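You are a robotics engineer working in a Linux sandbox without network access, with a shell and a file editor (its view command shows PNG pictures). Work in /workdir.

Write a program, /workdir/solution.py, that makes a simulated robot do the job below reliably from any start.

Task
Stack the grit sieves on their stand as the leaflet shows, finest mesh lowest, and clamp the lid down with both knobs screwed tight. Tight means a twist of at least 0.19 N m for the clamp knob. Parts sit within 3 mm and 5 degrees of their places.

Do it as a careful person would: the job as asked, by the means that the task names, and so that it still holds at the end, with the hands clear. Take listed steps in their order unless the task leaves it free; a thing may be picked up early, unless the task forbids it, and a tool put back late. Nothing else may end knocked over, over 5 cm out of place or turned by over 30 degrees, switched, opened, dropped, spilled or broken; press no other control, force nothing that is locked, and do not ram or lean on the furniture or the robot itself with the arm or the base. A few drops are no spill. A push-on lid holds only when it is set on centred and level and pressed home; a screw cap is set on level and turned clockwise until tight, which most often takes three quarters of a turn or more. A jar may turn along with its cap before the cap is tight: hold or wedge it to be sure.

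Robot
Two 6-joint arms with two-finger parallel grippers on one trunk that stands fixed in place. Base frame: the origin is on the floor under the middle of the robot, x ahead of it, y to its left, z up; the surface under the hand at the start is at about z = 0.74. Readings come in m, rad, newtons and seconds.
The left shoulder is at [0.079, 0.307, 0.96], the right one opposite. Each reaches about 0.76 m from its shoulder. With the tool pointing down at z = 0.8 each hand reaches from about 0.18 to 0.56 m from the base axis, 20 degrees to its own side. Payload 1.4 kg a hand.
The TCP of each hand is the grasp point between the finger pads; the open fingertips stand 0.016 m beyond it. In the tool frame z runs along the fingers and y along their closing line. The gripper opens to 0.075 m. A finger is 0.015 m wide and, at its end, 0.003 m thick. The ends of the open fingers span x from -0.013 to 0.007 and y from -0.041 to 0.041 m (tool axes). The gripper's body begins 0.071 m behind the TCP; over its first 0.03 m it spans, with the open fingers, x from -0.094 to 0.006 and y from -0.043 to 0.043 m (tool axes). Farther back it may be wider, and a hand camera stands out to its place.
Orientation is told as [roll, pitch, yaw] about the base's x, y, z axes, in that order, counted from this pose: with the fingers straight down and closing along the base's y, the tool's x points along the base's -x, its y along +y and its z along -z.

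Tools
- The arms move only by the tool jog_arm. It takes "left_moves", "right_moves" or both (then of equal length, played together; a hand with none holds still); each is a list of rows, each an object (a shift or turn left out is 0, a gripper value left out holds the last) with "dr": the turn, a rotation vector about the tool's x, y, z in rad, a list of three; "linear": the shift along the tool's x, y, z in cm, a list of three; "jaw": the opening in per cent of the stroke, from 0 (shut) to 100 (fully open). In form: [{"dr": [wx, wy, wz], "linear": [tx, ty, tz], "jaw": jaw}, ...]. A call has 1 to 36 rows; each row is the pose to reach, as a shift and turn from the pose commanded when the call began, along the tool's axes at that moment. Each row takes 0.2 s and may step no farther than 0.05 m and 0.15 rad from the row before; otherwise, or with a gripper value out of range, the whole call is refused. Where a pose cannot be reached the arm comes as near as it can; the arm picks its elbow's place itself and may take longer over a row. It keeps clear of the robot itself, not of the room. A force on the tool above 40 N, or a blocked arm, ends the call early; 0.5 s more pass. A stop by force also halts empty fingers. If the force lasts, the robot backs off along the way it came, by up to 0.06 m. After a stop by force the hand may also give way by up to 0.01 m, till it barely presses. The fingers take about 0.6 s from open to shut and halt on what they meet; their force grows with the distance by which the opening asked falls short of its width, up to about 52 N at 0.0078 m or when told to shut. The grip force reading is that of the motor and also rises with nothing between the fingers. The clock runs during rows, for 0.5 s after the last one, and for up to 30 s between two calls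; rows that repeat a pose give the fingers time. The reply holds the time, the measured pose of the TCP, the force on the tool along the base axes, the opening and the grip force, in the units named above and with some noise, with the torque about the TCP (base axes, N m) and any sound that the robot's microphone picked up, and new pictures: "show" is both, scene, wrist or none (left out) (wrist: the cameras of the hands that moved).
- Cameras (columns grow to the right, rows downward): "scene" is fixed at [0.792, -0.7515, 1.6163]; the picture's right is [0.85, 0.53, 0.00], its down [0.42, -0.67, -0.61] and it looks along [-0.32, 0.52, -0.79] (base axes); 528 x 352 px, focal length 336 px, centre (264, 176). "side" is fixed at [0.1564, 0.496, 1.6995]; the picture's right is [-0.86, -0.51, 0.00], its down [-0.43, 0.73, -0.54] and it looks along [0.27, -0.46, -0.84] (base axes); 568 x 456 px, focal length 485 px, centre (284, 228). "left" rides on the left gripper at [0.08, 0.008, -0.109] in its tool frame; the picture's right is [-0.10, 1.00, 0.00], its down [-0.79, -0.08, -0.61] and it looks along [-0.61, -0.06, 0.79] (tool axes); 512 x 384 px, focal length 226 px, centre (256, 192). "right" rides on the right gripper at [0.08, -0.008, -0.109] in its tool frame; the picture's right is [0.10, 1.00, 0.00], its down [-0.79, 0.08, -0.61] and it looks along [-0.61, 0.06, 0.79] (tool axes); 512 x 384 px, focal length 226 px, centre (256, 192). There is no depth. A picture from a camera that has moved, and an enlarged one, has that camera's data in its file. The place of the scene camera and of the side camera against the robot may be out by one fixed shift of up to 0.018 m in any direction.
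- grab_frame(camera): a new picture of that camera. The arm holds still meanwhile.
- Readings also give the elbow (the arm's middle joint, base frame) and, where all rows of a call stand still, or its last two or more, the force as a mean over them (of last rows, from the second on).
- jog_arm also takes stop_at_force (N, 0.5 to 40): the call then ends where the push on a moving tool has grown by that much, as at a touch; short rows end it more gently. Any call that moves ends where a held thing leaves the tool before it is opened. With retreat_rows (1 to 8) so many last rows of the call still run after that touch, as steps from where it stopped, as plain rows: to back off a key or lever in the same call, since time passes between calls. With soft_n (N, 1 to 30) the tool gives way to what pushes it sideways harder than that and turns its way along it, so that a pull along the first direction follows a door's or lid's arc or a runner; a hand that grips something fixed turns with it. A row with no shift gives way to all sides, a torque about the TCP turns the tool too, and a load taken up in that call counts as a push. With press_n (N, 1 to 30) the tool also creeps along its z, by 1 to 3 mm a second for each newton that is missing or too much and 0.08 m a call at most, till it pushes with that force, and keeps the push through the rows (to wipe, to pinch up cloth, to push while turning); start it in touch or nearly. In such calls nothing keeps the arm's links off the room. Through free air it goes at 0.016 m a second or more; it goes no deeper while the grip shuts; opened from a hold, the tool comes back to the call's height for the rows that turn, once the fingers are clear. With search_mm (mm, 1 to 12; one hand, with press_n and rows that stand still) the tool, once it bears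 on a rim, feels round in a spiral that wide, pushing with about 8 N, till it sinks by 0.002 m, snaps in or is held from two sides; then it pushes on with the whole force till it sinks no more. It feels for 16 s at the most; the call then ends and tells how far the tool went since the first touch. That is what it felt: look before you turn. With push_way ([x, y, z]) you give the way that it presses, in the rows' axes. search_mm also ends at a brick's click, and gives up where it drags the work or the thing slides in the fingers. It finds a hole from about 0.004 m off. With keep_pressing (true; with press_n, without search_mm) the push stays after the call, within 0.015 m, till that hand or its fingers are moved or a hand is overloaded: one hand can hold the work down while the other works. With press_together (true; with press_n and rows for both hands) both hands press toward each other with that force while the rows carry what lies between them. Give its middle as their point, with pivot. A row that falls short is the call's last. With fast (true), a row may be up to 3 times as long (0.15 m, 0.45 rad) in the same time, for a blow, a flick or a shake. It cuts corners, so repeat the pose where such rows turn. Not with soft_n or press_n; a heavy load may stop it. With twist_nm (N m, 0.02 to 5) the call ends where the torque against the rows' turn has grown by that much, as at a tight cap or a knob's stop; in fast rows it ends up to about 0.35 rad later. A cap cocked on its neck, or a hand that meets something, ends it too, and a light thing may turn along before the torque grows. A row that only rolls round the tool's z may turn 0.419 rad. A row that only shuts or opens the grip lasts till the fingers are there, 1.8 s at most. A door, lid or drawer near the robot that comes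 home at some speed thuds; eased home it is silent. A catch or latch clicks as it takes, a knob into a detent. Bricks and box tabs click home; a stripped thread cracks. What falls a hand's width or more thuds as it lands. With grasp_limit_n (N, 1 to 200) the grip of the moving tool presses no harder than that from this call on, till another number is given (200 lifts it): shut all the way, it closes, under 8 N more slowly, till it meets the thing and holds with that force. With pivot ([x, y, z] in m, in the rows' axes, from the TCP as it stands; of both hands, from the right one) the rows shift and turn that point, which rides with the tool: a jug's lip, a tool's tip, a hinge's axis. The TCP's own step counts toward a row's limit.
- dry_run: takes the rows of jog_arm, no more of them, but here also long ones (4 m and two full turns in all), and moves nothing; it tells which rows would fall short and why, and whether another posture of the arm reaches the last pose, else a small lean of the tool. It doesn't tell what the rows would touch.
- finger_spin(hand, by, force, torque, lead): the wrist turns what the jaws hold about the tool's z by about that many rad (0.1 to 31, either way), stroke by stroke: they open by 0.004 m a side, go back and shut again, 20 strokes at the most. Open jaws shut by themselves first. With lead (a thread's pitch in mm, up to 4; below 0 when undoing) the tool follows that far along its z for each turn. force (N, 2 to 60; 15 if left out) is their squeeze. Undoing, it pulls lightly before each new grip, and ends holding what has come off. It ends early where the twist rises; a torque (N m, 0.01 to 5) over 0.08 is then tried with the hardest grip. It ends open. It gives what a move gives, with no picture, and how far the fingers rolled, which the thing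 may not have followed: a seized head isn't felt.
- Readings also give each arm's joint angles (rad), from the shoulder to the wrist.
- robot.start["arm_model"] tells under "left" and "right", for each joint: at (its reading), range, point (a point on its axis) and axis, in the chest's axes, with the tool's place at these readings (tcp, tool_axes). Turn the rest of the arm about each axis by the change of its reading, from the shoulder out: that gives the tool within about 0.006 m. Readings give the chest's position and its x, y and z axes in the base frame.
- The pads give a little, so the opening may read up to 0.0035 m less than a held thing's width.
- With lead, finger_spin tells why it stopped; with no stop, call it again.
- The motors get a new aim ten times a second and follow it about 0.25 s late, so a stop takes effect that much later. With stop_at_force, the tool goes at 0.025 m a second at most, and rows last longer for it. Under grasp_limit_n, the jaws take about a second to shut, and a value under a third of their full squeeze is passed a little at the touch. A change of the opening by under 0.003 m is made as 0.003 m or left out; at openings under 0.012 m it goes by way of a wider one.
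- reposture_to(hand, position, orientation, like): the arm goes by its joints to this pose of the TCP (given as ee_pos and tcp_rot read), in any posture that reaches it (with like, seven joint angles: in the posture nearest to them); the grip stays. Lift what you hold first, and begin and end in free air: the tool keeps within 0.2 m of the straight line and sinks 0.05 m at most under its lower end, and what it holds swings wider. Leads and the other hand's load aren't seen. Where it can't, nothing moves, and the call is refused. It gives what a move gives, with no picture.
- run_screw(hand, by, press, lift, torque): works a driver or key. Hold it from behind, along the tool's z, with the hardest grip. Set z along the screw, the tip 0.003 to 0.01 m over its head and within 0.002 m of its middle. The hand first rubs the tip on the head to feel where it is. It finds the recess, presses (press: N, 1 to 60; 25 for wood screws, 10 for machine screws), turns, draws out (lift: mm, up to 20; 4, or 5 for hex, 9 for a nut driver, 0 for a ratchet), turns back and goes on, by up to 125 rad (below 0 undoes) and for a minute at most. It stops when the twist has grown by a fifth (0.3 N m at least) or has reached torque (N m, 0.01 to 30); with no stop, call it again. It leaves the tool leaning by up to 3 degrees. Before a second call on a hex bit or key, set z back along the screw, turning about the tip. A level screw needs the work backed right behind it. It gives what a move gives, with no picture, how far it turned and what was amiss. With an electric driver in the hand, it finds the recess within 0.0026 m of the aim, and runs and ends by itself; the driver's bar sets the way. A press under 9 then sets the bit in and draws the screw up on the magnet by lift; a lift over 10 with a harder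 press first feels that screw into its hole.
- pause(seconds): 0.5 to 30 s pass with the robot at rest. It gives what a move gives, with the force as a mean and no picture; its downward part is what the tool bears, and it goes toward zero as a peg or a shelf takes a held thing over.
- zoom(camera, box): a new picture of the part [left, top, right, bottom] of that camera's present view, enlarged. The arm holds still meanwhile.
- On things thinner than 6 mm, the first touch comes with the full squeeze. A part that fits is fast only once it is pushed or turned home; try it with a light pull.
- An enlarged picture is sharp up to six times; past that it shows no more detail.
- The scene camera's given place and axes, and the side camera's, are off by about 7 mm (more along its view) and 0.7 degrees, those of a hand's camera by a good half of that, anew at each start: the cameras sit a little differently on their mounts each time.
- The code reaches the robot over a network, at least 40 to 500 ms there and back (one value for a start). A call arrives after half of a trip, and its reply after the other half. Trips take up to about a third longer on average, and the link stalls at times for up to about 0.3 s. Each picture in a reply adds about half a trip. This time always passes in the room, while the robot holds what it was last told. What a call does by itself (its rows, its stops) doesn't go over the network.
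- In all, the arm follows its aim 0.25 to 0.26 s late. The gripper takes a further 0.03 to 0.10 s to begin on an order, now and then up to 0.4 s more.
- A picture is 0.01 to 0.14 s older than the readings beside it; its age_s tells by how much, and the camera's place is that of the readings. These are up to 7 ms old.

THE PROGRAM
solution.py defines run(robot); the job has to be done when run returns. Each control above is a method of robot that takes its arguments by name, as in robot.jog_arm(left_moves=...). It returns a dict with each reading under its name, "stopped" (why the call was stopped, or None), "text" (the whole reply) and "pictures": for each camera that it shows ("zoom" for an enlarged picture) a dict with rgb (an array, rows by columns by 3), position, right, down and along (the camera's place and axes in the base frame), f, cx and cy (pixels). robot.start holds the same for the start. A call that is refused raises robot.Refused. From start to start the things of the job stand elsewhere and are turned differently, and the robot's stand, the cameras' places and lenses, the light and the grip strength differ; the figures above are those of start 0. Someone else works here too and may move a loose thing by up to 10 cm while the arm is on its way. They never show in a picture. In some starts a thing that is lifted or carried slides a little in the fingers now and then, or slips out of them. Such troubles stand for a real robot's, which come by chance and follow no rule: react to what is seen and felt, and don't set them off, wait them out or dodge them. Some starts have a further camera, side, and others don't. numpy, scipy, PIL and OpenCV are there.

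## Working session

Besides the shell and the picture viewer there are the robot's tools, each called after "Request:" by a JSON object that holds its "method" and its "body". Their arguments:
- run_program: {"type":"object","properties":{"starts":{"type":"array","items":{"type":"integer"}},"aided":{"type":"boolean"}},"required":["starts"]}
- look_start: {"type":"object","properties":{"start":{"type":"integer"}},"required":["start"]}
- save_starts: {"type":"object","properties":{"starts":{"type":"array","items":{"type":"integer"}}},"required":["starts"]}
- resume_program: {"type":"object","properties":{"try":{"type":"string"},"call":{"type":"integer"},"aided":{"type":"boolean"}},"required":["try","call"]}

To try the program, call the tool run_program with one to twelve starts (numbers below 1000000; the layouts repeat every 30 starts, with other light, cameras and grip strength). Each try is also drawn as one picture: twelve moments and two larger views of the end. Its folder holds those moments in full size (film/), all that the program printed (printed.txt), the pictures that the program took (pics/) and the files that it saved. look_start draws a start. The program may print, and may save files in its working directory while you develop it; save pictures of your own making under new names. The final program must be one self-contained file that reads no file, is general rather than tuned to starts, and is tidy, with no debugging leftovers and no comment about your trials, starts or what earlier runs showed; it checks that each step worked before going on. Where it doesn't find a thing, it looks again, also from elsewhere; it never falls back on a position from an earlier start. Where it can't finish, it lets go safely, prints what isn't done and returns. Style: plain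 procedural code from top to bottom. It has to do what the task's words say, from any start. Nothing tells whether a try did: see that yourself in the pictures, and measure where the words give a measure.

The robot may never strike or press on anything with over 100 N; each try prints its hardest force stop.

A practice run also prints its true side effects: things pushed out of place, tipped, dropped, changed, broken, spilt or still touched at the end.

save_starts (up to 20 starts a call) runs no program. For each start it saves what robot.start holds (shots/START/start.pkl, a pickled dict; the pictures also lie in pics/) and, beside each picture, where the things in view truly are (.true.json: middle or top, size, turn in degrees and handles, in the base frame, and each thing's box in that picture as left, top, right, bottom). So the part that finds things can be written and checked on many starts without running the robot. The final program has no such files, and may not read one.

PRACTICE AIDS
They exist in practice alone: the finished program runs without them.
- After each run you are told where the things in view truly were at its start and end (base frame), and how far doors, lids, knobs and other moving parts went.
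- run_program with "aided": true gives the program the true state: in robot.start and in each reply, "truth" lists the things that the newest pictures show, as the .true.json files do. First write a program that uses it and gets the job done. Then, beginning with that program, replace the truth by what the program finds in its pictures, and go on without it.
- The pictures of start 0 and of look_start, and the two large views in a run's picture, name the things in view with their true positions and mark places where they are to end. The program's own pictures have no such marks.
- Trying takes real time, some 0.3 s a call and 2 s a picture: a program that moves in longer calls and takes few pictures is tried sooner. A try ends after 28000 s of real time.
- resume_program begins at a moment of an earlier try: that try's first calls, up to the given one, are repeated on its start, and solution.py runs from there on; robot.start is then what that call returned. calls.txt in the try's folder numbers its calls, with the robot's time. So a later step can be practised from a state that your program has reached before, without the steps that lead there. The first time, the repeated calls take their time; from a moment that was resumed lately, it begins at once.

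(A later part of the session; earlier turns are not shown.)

Request:
{"method": "run_program", "body": {"starts": [300,301,302,303,304,305,306,307,308,309,310,311], "aided": false}}

```text
start 300: the program ran to its end; ended at 1444 s after 680 calls; force stops 0; side effects: none; picture: runs/040_start300/film.png
truly, at the start (base frame, m): sieve stand middle [0.46, -0.093, 0.863], turned -88.0 degrees; catch pan middle [0.406, 0.072, 0.757], turned -90.0 degrees; sieve frame middle [0.612, -0.028, 0.758], turned -87.0 degrees; red mesh insert middle [0.544, -0.282, 0.752], turned 84.0 degrees; sieve frame middle [0.613, 0.168, 0.758], turned 44.0 degrees; yellow mesh insert middle [0.353, -0.45, 0.752], turned 171.0 degrees; sieve frame middle [0.602, 0.314, 0.758], turned -63.0 degrees; green mesh insert middle [0.418, -0.265, 0.752], turned -100.0 degrees; sieve frame middle [0.396, 0.216, 0.758], turned 94.0 degrees; blue mesh insert middle [0.485, -0.412, 0.752], turned -91.0 degrees; filling collar middle [0.435, 0.42, 0.762], turned -5.0 degrees; sieve lid middle [0.6, -0.593, 0.755], turned 14.0 degrees; clamp bar middle [0.312, -0.134, 0.746], turned 83.0 degrees; clamp knob middle [0.301, -0.288, 0.747], turned 163.0 degrees; clamp knob middle [0.461, -0.519, 0.747], turned 54.0 degrees; small blue echeveria middle [0.386, 0.771, 0.77], turned -90.0 degrees
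truly, at the end (base frame, m): sieve stand middle [0.46, -0.093, 0.863], turned -88.0 degrees; catch pan middle [0.459, -0.093, 0.773], turned -114.0 degrees; sieve frame middle [0.459, -0.093, 0.8], turned -103.0 degrees; red mesh insert middle [0.46, -0.093, 0.802], turned 84.0 degrees; sieve frame middle [0.46, -0.093, 0.828], turned 3.0 degrees; yellow mesh insert middle [0.459, -0.094, 0.83], turned -152.0 degrees; sieve frame middle [0.46, -0.093, 0.884], turned -102.0 degrees; green mesh insert middle [0.461, -0.092, 0.858], turned -89.0 degrees; sieve frame middle [0.46, -0.093, 0.856], turned 55.0 degrees; blue mesh insert middle [0.459, -0.094, 0.886], turned -49.0 degrees; filling collar middle [0.46, -0.093, 0.916], turned -87.0 degrees; sieve lid middle [0.461, -0.093, 0.945], turned 75.0 degrees; clamp bar middle [0.459, -0.093, 0.967], turned 92.0 degrees; clamp knob middle [0.462, -0.171, 0.98], turned 126.0 degrees; clamp knob middle [0.457, -0.015, 0.98], turned 105.0 degrees
A knob bears a twist of 0.45 N m.
A knob bears a twist of 0.37 N m.
The sieves are stacked and clamped.

start 301: the program ran to its end; ended at 1312 s after 713 calls; force stops 0; side effects: none; picture: runs/040_start301/film.png
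truly, at the start (base frame, m): sieve stand middle [0.504, -0.221, 0.863], turned 9.0 degrees; catch pan middle [0.364, -0.057, 0.757], turned -74.0 degrees; sieve frame middle [0.52, -0.064, 0.758], turned -24.0 degrees; red mesh insert middle [0.451, -0.377, 0.752], turned 23.0 degrees; sieve frame middle [0.44, 0.07, 0.758], turned -103.0 degrees; yellow mesh insert middle [0.308, -0.578, 0.752], turned -81.0 degrees; sieve frame middle [0.468, 0.209, 0.758], turned 141.0 degrees; green mesh insert middle [0.276, -0.208, 0.752], turned 51.0 degrees; sieve frame middle [0.306, 0.072, 0.758], turned -78.0 degrees; blue mesh insert middle [0.498, -0.548, 0.752], turned -136.0 degrees; filling collar middle [0.297, 0.236, 0.762], turned 111.0 degrees; sieve lid middle [0.334, -0.76, 0.755], turned -156.0 degrees; clamp bar middle [0.259, -0.379, 0.746], turned 78.0 degrees; clamp knob middle [0.387, -0.632, 0.747], turned 25.0 degrees; clamp knob middle [0.395, -0.492, 0.747], turned -157.0 degrees; small blue echeveria middle [0.336, 0.621, 0.77], turned -90.0 degrees
truly, at the end (base frame, m): sieve stand middle [0.504, -0.221, 0.863], turned 9.0 degrees; catch pan middle [0.504, -0.221, 0.773], turned -135.0 degrees; sieve frame middle [0.504, -0.221, 0.8], turned -63.0 degrees; red mesh insert middle [0.505, -0.22, 0.802], turned -27.0 degrees; sieve frame middle [0.504, -0.221, 0.828], turned -131.0 degrees; yellow mesh insert middle [0.504, -0.221, 0.83], turned 84.0 degrees; sieve frame middle [0.503, -0.221, 0.884], turned 63.0 degrees; green mesh insert middle [0.504, -0.22, 0.858], turned -84.0 degrees; sieve frame middle [0.503, -0.22, 0.856], turned -114.0 degrees; blue mesh insert middle [0.504, -0.221, 0.886], turned -16.0 degrees; filling collar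 middle [0.504, -0.222, 0.916], turned 45.0 degrees; sieve lid middle [0.504, -0.221, 0.945], turned -81.0 degrees; clamp bar middle [0.504, -0.221, 0.967], turned -172.0 degrees; clamp knob middle [0.427, -0.233, 0.98], turned 71.0 degrees; clamp knob middle [0.581, -0.209, 0.98], turned -130.0 degrees; small blue echeveria middle [0.336, 0.621, 0.77], turned -90.0 degrees
A knob bears a twist of 0.40 N m.
A knob bears a twist of 0.45 N m.
The sieves are stacked and clamped.

start 302: the program ran to its end; ended at 1307 s after 721 calls; force stops 0; side effects: none; picture: runs/040_start302/film.png
truly, at the start (base frame, m): sieve stand middle [0.496, -0.2, 0.863], turned -90.0 degrees; catch pan middle [0.334, -0.02, 0.757], turned -22.0 degrees; sieve frame middle [0.344, -0.192, 0.758], turned 44.0 degrees; red mesh insert middle [0.546, -0.416, 0.752], turned -68.0 degrees; sieve frame middle [0.497, 0.058, 0.758], turned -150.0 degrees; yellow mesh insert middle [0.411, -0.541, 0.752], turned -8.0 degrees; sieve frame middle [0.702, 0.251, 0.758], turned 146.0 degrees; green mesh insert middle [0.419, -0.418, 0.752], turned 102.0 degrees; sieve frame middle [0.358, 0.099, 0.758], turned 5.0 degrees; blue mesh insert middle [0.618, -0.535, 0.752], turned 121.0 degrees; filling collar middle [0.429, 0.215, 0.762], turned 14.0 degrees; sieve lid middle [0.554, -0.69, 0.755], turned 116.0 degrees; clamp bar middle [0.651, -0.216, 0.746], turned 100.0 degrees; clamp knob middle [0.3, -0.413, 0.747], turned 75.0 degrees; clamp knob middle [0.524, -0.542, 0.747], turned 38.0 degrees
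truly, at the end (base frame, m): sieve stand middle [0.496, -0.2, 0.863], turned -90.0 degrees; catch pan middle [0.496, -0.2, 0.773], turned -33.0 degrees; sieve frame middle [0.496, -0.201, 0.8], turned 61.0 degrees; red mesh insert middle [0.496, -0.202, 0.802], turned -53.0 degrees; sieve frame middle [0.496, -0.2, 0.828], turned -117.0 degrees; yellow mesh insert middle [0.497, -0.201, 0.83], turned 23.0 degrees; sieve frame middle [0.496, -0.2, 0.884], turned 93.0 degrees; green mesh insert middle [0.497, -0.201, 0.858], turned 118.0 degrees; sieve frame middle [0.497, -0.2, 0.856], turned 16.0 degrees; blue mesh insert middle [0.495, -0.201, 0.886], turned 160.0 degrees; filling collar middle [0.495, -0.2, 0.916], turned -15.0 degrees; sieve lid middle [0.496, -0.2, 0.945], turned 169.0 degrees; clamp bar middle [0.497, -0.2, 0.967], turned -90.0 degrees; clamp knob middle [0.496, -0.278, 0.98], turned 99.0 degrees; clamp knob middle [0.496, -0.122, 0.98], turned 65.0 degrees; small blue echeveria middle [0.386, 0.671, 0.77], turned -90.0 degrees
A knob bears a twist of 0.45 N m.
A knob bears a twist of 0.42 N m.
The sieves are stacked and clamped.

start 303: the program ran to its end; ended at 1502 s after 719 calls; force stops 0; side effects: none; picture: runs/040_start303/film.png
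truly, at the start (base frame, m): sieve stand middle [0.535, 0.049, 0.863], turned -139.0 degrees; catch pan middle [0.464, 0.227, 0.757], turned -77.0 degrees; sieve frame middle [0.478, 0.399, 0.758], turned 112.0 degrees; red mesh insert middle [0.522, -0.126, 0.752], turned -95.0 degrees; sieve frame middle [0.605, 0.3, 0.758], turned -2.0 degrees; yellow mesh insert middle [0.417, -0.425, 0.752], turned 37.0 degrees; sieve frame middle [0.325, 0.481, 0.758], turned -144.0 degrees; green mesh insert middle [0.295, -0.184, 0.752], turned -145.0 degrees; sieve frame middle [0.304, 0.098, 0.758], turned -145.0 degrees; blue mesh insert middle [0.476, -0.258, 0.752], turned -173.0 degrees; filling collar middle [0.279, 0.339, 0.762], turned 85.0 degrees; sieve lid middle [0.577, -0.417, 0.755], turned 177.0 degrees; clamp bar middle [0.388, 0.048, 0.746], turned -90.0 degrees; clamp knob middle [0.604, -0.124, 0.747], turned -58.0 degrees; clamp knob middle [0.441, -0.113, 0.747], turned 106.0 degrees
truly, at the end (base frame, m): sieve stand middle [0.535, 0.049, 0.863], turned -139.0 degrees; catch pan middle [0.536, 0.048, 0.773], turned -54.0 degrees; sieve frame middle [0.536, 0.049, 0.856], turned 115.0 degrees; red mesh insert middle [0.536, 0.048, 0.802], turned -109.0 degrees; sieve frame middle [0.536, 0.049, 0.828], turned 15.0 degrees; yellow mesh insert middle [0.535, 0.048, 0.83], turned 43.0 degrees; sieve frame middle [0.536, 0.049, 0.884], turned -177.0 degrees; green mesh insert middle [0.537, 0.049, 0.858], turned -115.0 degrees; sieve frame middle [0.535, 0.049, 0.8], turned -95.0 degrees; blue mesh insert middle [0.536, 0.05, 0.886], turned -126.0 degrees; filling collar middle [0.535, 0.049, 0.916], turned 112.0 degrees; sieve lid middle [0.535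, 0.048, 0.945], turned -138.0 degrees; clamp bar middle [0.535, 0.05, 0.967], turned -139.0 degrees; clamp knob middle [0.594, 0.1, 0.98], turned -23.0 degrees; clamp knob middle [0.476, -0.002, 0.98], turned 94.0 degrees
The pan slipped out of the fingers.
A knob bears a twist of 0.38 N m.
A knob bears a twist of 0.33 N m.
The sieves are stacked and clamped.

start 304: the program ran to its end; ended at 1497 s after 774 calls; force stops 0; side effects: none; picture: runs/040_start304/film.png
truly, at the start (base frame, m): sieve stand middle [0.471, -0.285, 0.863], turned -180.0 degrees; catch pan middle [0.424, -0.126, 0.757], turned -86.0 degrees; sieve frame middle [0.543, -0.122, 0.758], turned 31.0 degrees; red mesh insert middle [0.421, -0.418, 0.752], turned 8.0 degrees; sieve frame middle [0.585, 0.025, 0.758], turned 4.0 degrees; yellow mesh insert middle [0.351, -0.517, 0.752], turned -89.0 degrees; sieve frame middle [0.619, 0.184, 0.758], turned 24.0 degrees; green mesh insert middle [0.413, -0.746, 0.752], turned 179.0 degrees; sieve frame middle [0.372, 0.056, 0.758], turned 8.0 degrees; blue mesh insert middle [0.533, -0.494, 0.752], turned 62.0 degrees; filling collar middle [0.385, 0.186, 0.762], turned -140.0 degrees; sieve lid middle [0.515, -0.774, 0.755], turned -7.0 degrees; clamp bar middle [0.297, -0.236, 0.746], turned -71.0 degrees; clamp knob middle [0.561, -0.678, 0.747], turned 10.0 degrees; clamp knob middle [0.44, -0.638, 0.747], turned -137.0 degrees; small blue echeveria middle [0.386, 0.571, 0.77], turned -90.0 degrees
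truly, at the end (base frame, m): sieve stand middle [0.471, -0.285, 0.863], turned -180.0 degrees; catch pan middle [0.472, -0.285, 0.773], turned -84.0 degrees; sieve frame middle [0.472, -0.285, 0.8], turned 34.0 degrees; red mesh insert middle [0.472, -0.285, 0.802], turned -60.0 degrees; sieve frame middle [0.472, -0.284, 0.828], turned 10.0 degrees; yellow mesh insert middle [0.472, -0.284, 0.83], turned 40.0 degrees; sieve frame middle [0.472, -0.285, 0.884], turned -29.0 degrees; green mesh insert middle [0.473, -0.284, 0.858], turned 151.0 degrees; sieve frame middle [0.472, -0.284, 0.856], turned -33.0 degrees; blue mesh insert middle [0.473, -0.285, 0.886], turned 20.0 degrees; filling collar middle [0.471, -0.285, 0.916], turned 169.0 degrees; sieve lid middle [0.471, -0.286, 0.945], turned 97.0 degrees; clamp bar middle [0.471, -0.285, 0.967], turned 0.0 degrees; clamp knob middle [0.393, -0.285, 0.98], turned 29.0 degrees; clamp knob middle [0.549, -0.284, 0.98], turned -119.0 degrees; small blue echeveria middle [0.386, 0.571, 0.77], turned -90.0 degrees
A knob bears a twist of 0.38 N m.
A knob bears a twist of 0.33 N m.
The sieves are stacked and clamped.

start 305: the program ran to its end; ended at 1320 s after 726 calls; force stops 0; side effects: none; picture: runs/040_start305/film.png
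truly, at the start (base frame, m): sieve stand middle [0.406, 0.14, 0.863], turned 4.0 degrees; catch pan middle [0.264, 0.269, 0.757], turned 95.0 degrees; sieve frame middle [0.404, 0.435, 0.758], turned 30.0 degrees; red mesh insert middle [0.53, -0.08, 0.752], turned -6.0 degrees; sieve frame middle [0.571, 0.408, 0.758], turned -9.0 degrees; yellow mesh insert middle [0.288, -0.171, 0.752], turned 73.0 degrees; sieve frame middle [0.485, 0.568, 0.758], turned 91.0 degrees; green mesh insert middle [0.568, 0.064, 0.752], turned 5.0 degrees; sieve frame middle [0.271, 0.431, 0.758], turned 176.0 degrees; blue mesh insert middle [0.403, -0.112, 0.752], turned 7.0 degrees; filling collar middle [0.366, 0.572, 0.762], turned 50.0 degrees; sieve lid middle [0.445, -0.287, 0.755], turned -33.0 degrees; clamp bar middle [0.238, 0.109, 0.746], turned 88.0 degrees; clamp knob middle [0.56, -0.417, 0.747], turned -168.0 degrees; clamp knob middle [0.531, -0.188, 0.747], turned 154.0 degrees
truly, at the end (base frame, m): sieve stand middle [0.406, 0.14, 0.863], turned 4.0 degrees; catch pan middle [0.407, 0.14, 0.773], turned 77.0 degrees; sieve frame middle [0.408, 0.139, 0.8], turned -16.0 degrees; red mesh insert middle [0.408, 0.14, 0.802], turned 53.0 degrees; sieve frame middle [0.407, 0.139, 0.828], turned -42.0 degrees; yellow mesh insert middle [0.408, 0.139, 0.83], turned 102.0 degrees; sieve frame middle [0.407, 0.14, 0.884], turned 73.0 degrees; green mesh insert middle [0.406, 0.141, 0.858], turned -78.0 degrees; sieve frame middle [0.407, 0.14, 0.856], turned 134.0 degrees; blue mesh insert middle [0.406, 0.14, 0.886], turned -15.0 degrees; filling collar middle [0.407, 0.14, 0.916], turned -16.0 degrees; sieve lid middle [0.406, 0.14, 0.945], turned 20.0 degrees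; clamp bar middle [0.407, 0.14, 0.967], turned -177.0 degrees; clamp knob middle [0.328, 0.135, 0.98], turned -127.0 degrees; clamp knob middle [0.484, 0.145, 0.98], turned 110.0 degrees
A knob bears a twist of 0.38 N m.
A knob bears a twist of 0.36 N m.
The sieves are stacked and clamped.

start 306: the program ran to its end; ended at 1454 s after 736 calls; force stops 0; side effects: none; picture: runs/040_start306/film.png
truly, at the start (base frame, m): sieve stand middle [0.477, 0.054, 0.863], turned -85.0 degrees; catch pan middle [0.247, 0.158, 0.757], turned -172.0 degrees; sieve frame middle [0.464, 0.225, 0.758], turned -76.0 degrees; red mesh insert middle [0.47, -0.128, 0.752], turned -95.0 degrees; sieve frame middle [0.304, 0.275, 0.758], turned 110.0 degrees; yellow mesh insert middle [0.294, -0.347, 0.752], turned -163.0 degrees; sieve frame middle [0.559, 0.513, 0.758], turned -124.0 degrees; green mesh insert middle [0.365, -0.165, 0.752], turned -178.0 degrees; sieve frame middle [0.455, 0.35, 0.758], turned -176.0 degrees; blue mesh insert middle [0.46, -0.234, 0.752], turned -88.0 degrees; filling collar middle [0.328, 0.465, 0.762], turned -65.0 degrees; sieve lid middle [0.248, -0.142, 0.755], turned -79.0 degrees; clamp bar middle [0.348, 0.074, 0.746], turned -81.0 degrees; clamp knob middle [0.615, -0.301, 0.747], turned -95.0 degrees; clamp knob middle [0.323, -0.24, 0.747], turned -63.0 degrees; leaflet middle [0.707, -0.022, 0.873], turned -102.0 degrees
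truly, at the end (base frame, m): sieve stand middle [0.477, 0.054, 0.863], turned -85.0 degrees; catch pan middle [0.478, 0.054, 0.773], turned 106.0 degrees; sieve frame middle [0.477, 0.054, 0.8], turned -93.0 degrees; red mesh insert middle [0.478, 0.054, 0.802], turned -103.0 degrees; sieve frame middle [0.477, 0.054, 0.828], turned 16.0 degrees; yellow mesh insert middle [0.478, 0.054, 0.83], turned -95.0 degrees; sieve frame middle [0.477, 0.055, 0.884], turned 142.0 degrees; green mesh insert middle [0.477, 0.055, 0.858], turned -125.0 degrees; sieve frame middle [0.477, 0.054, 0.856], turned 120.0 degrees; blue mesh insert middle [0.477, 0.055, 0.886], turned -68.0 degrees; filling collar middle [0.477, 0.054, 0.916], turned -128.0 degrees; sieve lid middle [0.477, 0.054, 0.945], turned -34.0 degrees; clamp bar middle [0.477, 0.054, 0.967], turned -85.0 degrees; clamp knob middle [0.471, 0.132, 0.98], turned -81.0 degrees; clamp knob middle [0.484, -0.024, 0.98], turned -91.0 degrees
A knob bears a twist of 0.45 N m.
A knob bears a twist of 0.32 N m.
The sieves are stacked and clamped.

start 307: the program ran to its end; ended at 1656 s after 832 calls; force stops 0; side effects: none; picture: runs/040_start307/film.png
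truly, at the start (base frame, m): sieve stand middle [0.459, 0.057, 0.863], turned -92.0 degrees; catch pan middle [0.289, 0.209, 0.757], turned 109.0 degrees; sieve frame middle [0.546, 0.231, 0.758], turned -10.0 degrees; red mesh insert middle [0.32, 0.046, 0.752], turned -78.0 degrees; sieve frame middle [0.611, 0.367, 0.758], turned 40.0 degrees; yellow mesh insert middle [0.281, -0.29, 0.752], turned -20.0 degrees; sieve frame middle [0.49, 0.517, 0.758], turned -128.0 degrees; green mesh insert middle [0.295, -0.126, 0.752], turned 70.0 degrees; sieve frame middle [0.433, 0.366, 0.758], turned -115.0 degrees; blue mesh insert middle [0.546, -0.24, 0.752], turned -112.0 degrees; filling collar middle [0.282, 0.436, 0.762], turned 47.0 degrees; sieve lid middle [0.532, -0.364, 0.755], turned 162.0 degrees; clamp bar middle [0.485, -0.122, 0.746], turned -156.0 degrees; clamp knob middle [0.449, -0.246, 0.747], turned 28.0 degrees; clamp knob middle [0.376, -0.46, 0.747], turned 131.0 degrees
truly, at the end (base frame, m): sieve stand middle [0.46, 0.057, 0.863], turned -92.0 degrees; catch pan middle [0.46, 0.058, 0.773], turned 117.0 degrees; sieve frame middle [0.46, 0.058, 0.8], turned -66.0 degrees; red mesh insert middle [0.461, 0.058, 0.802], turned -39.0 degrees; sieve frame middle [0.459, 0.056, 0.856], turned -23.0 degrees; yellow mesh insert middle [0.459, 0.057, 0.83], turned -67.0 degrees; sieve frame middle [0.459, 0.056, 0.884], turned 128.0 degrees; green mesh insert middle [0.459, 0.055, 0.858], turned 117.0 degrees; sieve frame middle [0.46, 0.058, 0.828], turned 173.0 degrees; blue mesh insert middle [0.459, 0.057, 0.886], turned -102.0 degrees; filling collar middle [0.459, 0.055, 0.916], turned -38.0 degrees; sieve lid middle [0.459, 0.056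, 0.945], turned -146.0 degrees; clamp bar middle [0.46, 0.057, 0.967], turned -92.0 degrees; clamp knob middle [0.462, 0.135, 0.98], turned 82.0 degrees; clamp knob middle [0.458, -0.021, 0.98], turned 176.0 degrees
A knob bears a twist of 0.36 N m.
A knob bears a twist of 0.32 N m.
The sieves are stacked and clamped.

start 308: the program ran to its end; ended at 1475 s after 740 calls; force stops 0; side effects: none; picture: runs/040_start308/film.png
truly, at the start (base frame, m): sieve stand middle [0.486, 0.125, 0.863], turned -115.0 degrees; catch pan middle [0.379, 0.33, 0.757], turned -82.0 degrees; sieve frame middle [0.529, 0.31, 0.758], turned 79.0 degrees; red mesh insert middle [0.267, -0.054, 0.752], turned 34.0 degrees; sieve frame middle [0.437, 0.452, 0.758], turned -82.0 degrees; yellow mesh insert middle [0.3, -0.235, 0.752], turned -87.0 degrees; sieve frame middle [0.317, 0.516, 0.758], turned -177.0 degrees; green mesh insert middle [0.402, -0.071, 0.752], turned 152.0 degrees; sieve frame middle [0.236, 0.385, 0.758], turned -62.0 degrees; blue mesh insert middle [0.303, -0.357, 0.752], turned -71.0 degrees; filling collar middle [0.404, 0.647, 0.762], turned -94.0 degrees; sieve lid middle [0.53, -0.12, 0.755], turned -162.0 degrees; clamp bar middle [0.296, 0.14, 0.746], turned -86.0 degrees; clamp knob middle [0.578, -0.259, 0.747], turned -52.0 degrees; clamp knob middle [0.421, -0.268, 0.747], turned -166.0 degrees; leaflet middle [0.699, 0.096, 0.873], turned -90.0 degrees
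truly, at the end (base frame, m): sieve stand middle [0.485, 0.125, 0.863], turned -116.0 degrees; catch pan middle [0.486, 0.124, 0.773], turned -101.0 degrees; sieve frame middle [0.486, 0.125, 0.8], turned 88.0 degrees; red mesh insert middle [0.485, 0.126, 0.802], turned 71.0 degrees; sieve frame middle [0.486, 0.125, 0.828], turned -86.0 degrees; yellow mesh insert middle [0.486, 0.126, 0.83], turned -41.0 degrees; sieve frame middle [0.486, 0.126, 0.884], turned -165.0 degrees; green mesh insert middle [0.487, 0.125, 0.858], turned 173.0 degrees; sieve frame middle [0.486, 0.125, 0.856], turned 147.0 degrees; blue mesh insert middle [0.485, 0.125, 0.886], turned -5.0 degrees; filling collar middle [0.485, 0.125, 0.916], turned -129.0 degrees; sieve lid middle [0.484, 0.125, 0.945], turned -148.0 degrees; clamp bar middle [0.485, 0.126, 0.967], turned -116.0 degrees; clamp knob middle [0.519, 0.196, 0.98], turned -6.0 degrees; clamp knob middle [0.452, 0.055, 0.98], turned -145.0 degrees
A knob bears a twist of 0.43 N m.
A knob bears a twist of 0.37 N m.
The sieves are stacked and clamped.

start 309: the program ran to its end; ended at 1423 s after 733 calls; force stops 0; side effects: none; picture: runs/040_start309/film.png
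truly, at the start (base frame, m): sieve stand middle [0.468, 0.135, 0.863], turned -88.0 degrees; catch pan middle [0.31, 0.234, 0.757], turned -108.0 degrees; sieve frame middle [0.283, 0.071, 0.758], turned -79.0 degrees; red mesh insert middle [0.604, 0.049, 0.752], turned -15.0 degrees; sieve frame middle [0.485, 0.358, 0.758], turned -142.0 degrees; yellow mesh insert middle [0.352, -0.219, 0.752], turned -177.0 degrees; sieve frame middle [0.606, 0.538, 0.758], turned 119.0 degrees; green mesh insert middle [0.302, -0.103, 0.752], turned 139.0 degrees; sieve frame middle [0.341, 0.372, 0.758], turned -24.0 degrees; blue mesh insert middle [0.367, -0.369, 0.752], turned -124.0 degrees; filling collar middle [0.387, 0.498, 0.762], turned 110.0 degrees; sieve lid middle [0.522, -0.34, 0.755], turned 165.0 degrees; clamp bar middle [0.545, -0.103, 0.746], turned -154.0 degrees; clamp knob middle [0.445, -0.011, 0.747], turned 98.0 degrees; clamp knob middle [0.608, -0.242, 0.747], turned -32.0 degrees
truly, at the end (base frame, m): sieve stand middle [0.468, 0.135, 0.863], turned -88.0 degrees; catch pan middle [0.468, 0.135, 0.773], turned -116.0 degrees; sieve frame middle [0.468, 0.135, 0.8], turned -90.0 degrees; red mesh insert middle [0.467, 0.136, 0.802], turned -29.0 degrees; sieve frame middle [0.468, 0.136, 0.828], turned 153.0 degrees; yellow mesh insert middle [0.468, 0.135, 0.83], turned -125.0 degrees; sieve frame middle [0.468, 0.136, 0.884], turned 64.0 degrees; green mesh insert middle [0.467, 0.136, 0.858], turned -170.0 degrees; sieve frame middle [0.468, 0.136, 0.856], turned -98.0 degrees; blue mesh insert middle [0.468, 0.135, 0.886], turned -86.0 degrees; filling collar middle [0.468, 0.136, 0.916], turned 37.0 degrees; sieve lid middle [0.467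, 0.135, 0.945], turned -144.0 degrees; clamp bar middle [0.467, 0.135, 0.967], turned -89.0 degrees; clamp knob middle [0.47, 0.057, 0.98], turned 75.0 degrees; clamp knob middle [0.465, 0.213, 0.98], turned 29.0 degrees
A knob bears a twist of 0.39 N m.
A knob bears a twist of 0.34 N m.
The sieves are stacked and clamped.

start 310: the program ran to its end; ended at 1372 s after 805 calls; force stops 0; side effects: none; picture: runs/040_start310/film.png
truly, at the start (base frame, m): sieve stand middle [0.488, 0.143, 0.863], turned 145.0 degrees; catch pan middle [0.265, 0.194, 0.757], turned -90.0 degrees; sieve frame middle [0.488, 0.345, 0.758], turned -175.0 degrees; red mesh insert middle [0.441, -0.019, 0.752], turned -89.0 degrees; sieve frame middle [0.255, 0.451, 0.758], turned -7.0 degrees; yellow mesh insert middle [0.253, 0.077, 0.752], turned 94.0 degrees; sieve frame middle [0.318, 0.329, 0.758], turned -7.0 degrees; green mesh insert middle [0.298, -0.238, 0.752], turned 156.0 degrees; sieve frame middle [0.495, 0.475, 0.758], turned -15.0 degrees; blue mesh insert middle [0.43, -0.188, 0.752], turned -131.0 degrees; filling collar middle [0.393, 0.605, 0.762], turned -155.0 degrees; sieve lid middle [0.474, -0.34, 0.755], turned -81.0 degrees; clamp bar middle [0.336, 0.15, 0.746], turned -90.0 degrees; clamp knob middle [0.367, -0.076, 0.747], turned 179.0 degrees; clamp knob middle [0.32, -0.011, 0.747], turned 100.0 degrees; leaflet middle [0.743, 0.153, 0.873], turned -91.0 degrees
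truly, at the end (base frame, m): sieve stand middle [0.488, 0.143, 0.863], turned 144.0 degrees; catch pan middle [0.488, 0.143, 0.773], turned -126.0 degrees; sieve frame middle [0.489, 0.143, 0.8], turned 163.0 degrees; red mesh insert middle [0.488, 0.142, 0.802], turned -109.0 degrees; sieve frame middle [0.488, 0.143, 0.884], turned 9.0 degrees; yellow mesh insert middle [0.487, 0.143, 0.83], turned -139.0 degrees; sieve frame middle [0.488, 0.143, 0.828], turned -49.0 degrees; green mesh insert middle [0.487, 0.143, 0.858], turned -91.0 degrees; sieve frame middle [0.488, 0.143, 0.856], turned -65.0 degrees; blue mesh insert middle [0.488, 0.143, 0.886], turned -98.0 degrees; filling collar middle [0.488, 0.142, 0.916], turned 134.0 degrees; sieve lid middle [0.488, 0.143, 0.945], turned -29.0 degrees; clamp bar middle [0.489, 0.143, 0.967], turned -36.0 degrees; clamp knob middle [0.425, 0.189, 0.98], turned -161.0 degrees; clamp knob middle [0.552, 0.098, 0.98], turned 111.0 degrees
A knob bears a twist of 0.39 N m.
A knob bears a twist of 0.39 N m.
The sieves are stacked and clamped.

start 311: the program ran to its end; ended at 1929 s after 858 calls; force stops 0; side effects: none; picture: runs/040_start311/film.png
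truly, at the start (base frame, m): sieve stand middle [0.488, 0.104, 0.863], turned -87.0 degrees; catch pan middle [0.301, -0.007, 0.757], turned 103.0 degrees; sieve frame middle [0.447, 0.289, 0.758], turned -115.0 degrees; red mesh insert middle [0.613, -0.091, 0.752], turned 58.0 degrees; sieve frame middle [0.58, 0.414, 0.758], turned 73.0 degrees; yellow mesh insert middle [0.621, 0.077, 0.752], turned -106.0 degrees; sieve frame middle [0.363, 0.421, 0.758], turned -86.0 degrees; green mesh insert middle [0.314, 0.17, 0.752], turned -172.0 degrees; sieve frame middle [0.322, 0.282, 0.758], turned 174.0 degrees; blue mesh insert middle [0.348, -0.394, 0.752], turned 155.0 degrees; filling collar middle [0.348, 0.544, 0.762], turned -136.0 degrees; sieve lid middle [0.594, -0.322, 0.755], turned 86.0 degrees; clamp bar middle [0.386, 0.1, 0.746], turned -90.0 degrees; clamp knob middle [0.524, -0.209, 0.747], turned -71.0 degrees; clamp knob middle [0.356, -0.141, 0.747], turned 124.0 degrees
truly, at the end (base frame, m): sieve stand middle [0.488, 0.104, 0.863], turned -87.0 degrees; catch pan middle [0.487, 0.104, 0.773], turned 113.0 degrees; sieve frame middle [0.487, 0.105, 0.8], turned -159.0 degrees; red mesh insert middle [0.488, 0.106, 0.802], turned 94.0 degrees; sieve frame middle [0.487, 0.105, 0.856], turned 1.0 degrees; yellow mesh insert middle [0.487, 0.105, 0.83], turned -136.0 degrees; sieve frame middle [0.487, 0.104, 0.884], turned -178.0 degrees; green mesh insert middle [0.488, 0.104, 0.858], turned -143.0 degrees; sieve frame middle [0.488, 0.105, 0.828], turned 146.0 degrees; blue mesh insert middle [0.487, 0.104, 0.886], turned -154.0 degrees; filling collar middle [0.487, 0.104, 0.916], turned 121.0 degrees; sieve lid middle [0.488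, 0.104, 0.945], turned 139.0 degrees; clamp bar middle [0.488, 0.103, 0.967], turned -87.0 degrees; clamp knob middle [0.483, 0.182, 0.98], turned -12.0 degrees; clamp knob middle [0.492, 0.026, 0.98], turned 105.0 degrees
The blue insert slipped out of the fingers.
The collar slipped out of the fingers.
A knob bears a twist of 0.35 N m.
A knob bears a twist of 0.39 N m.
The sieves are stacked and clamped.
```

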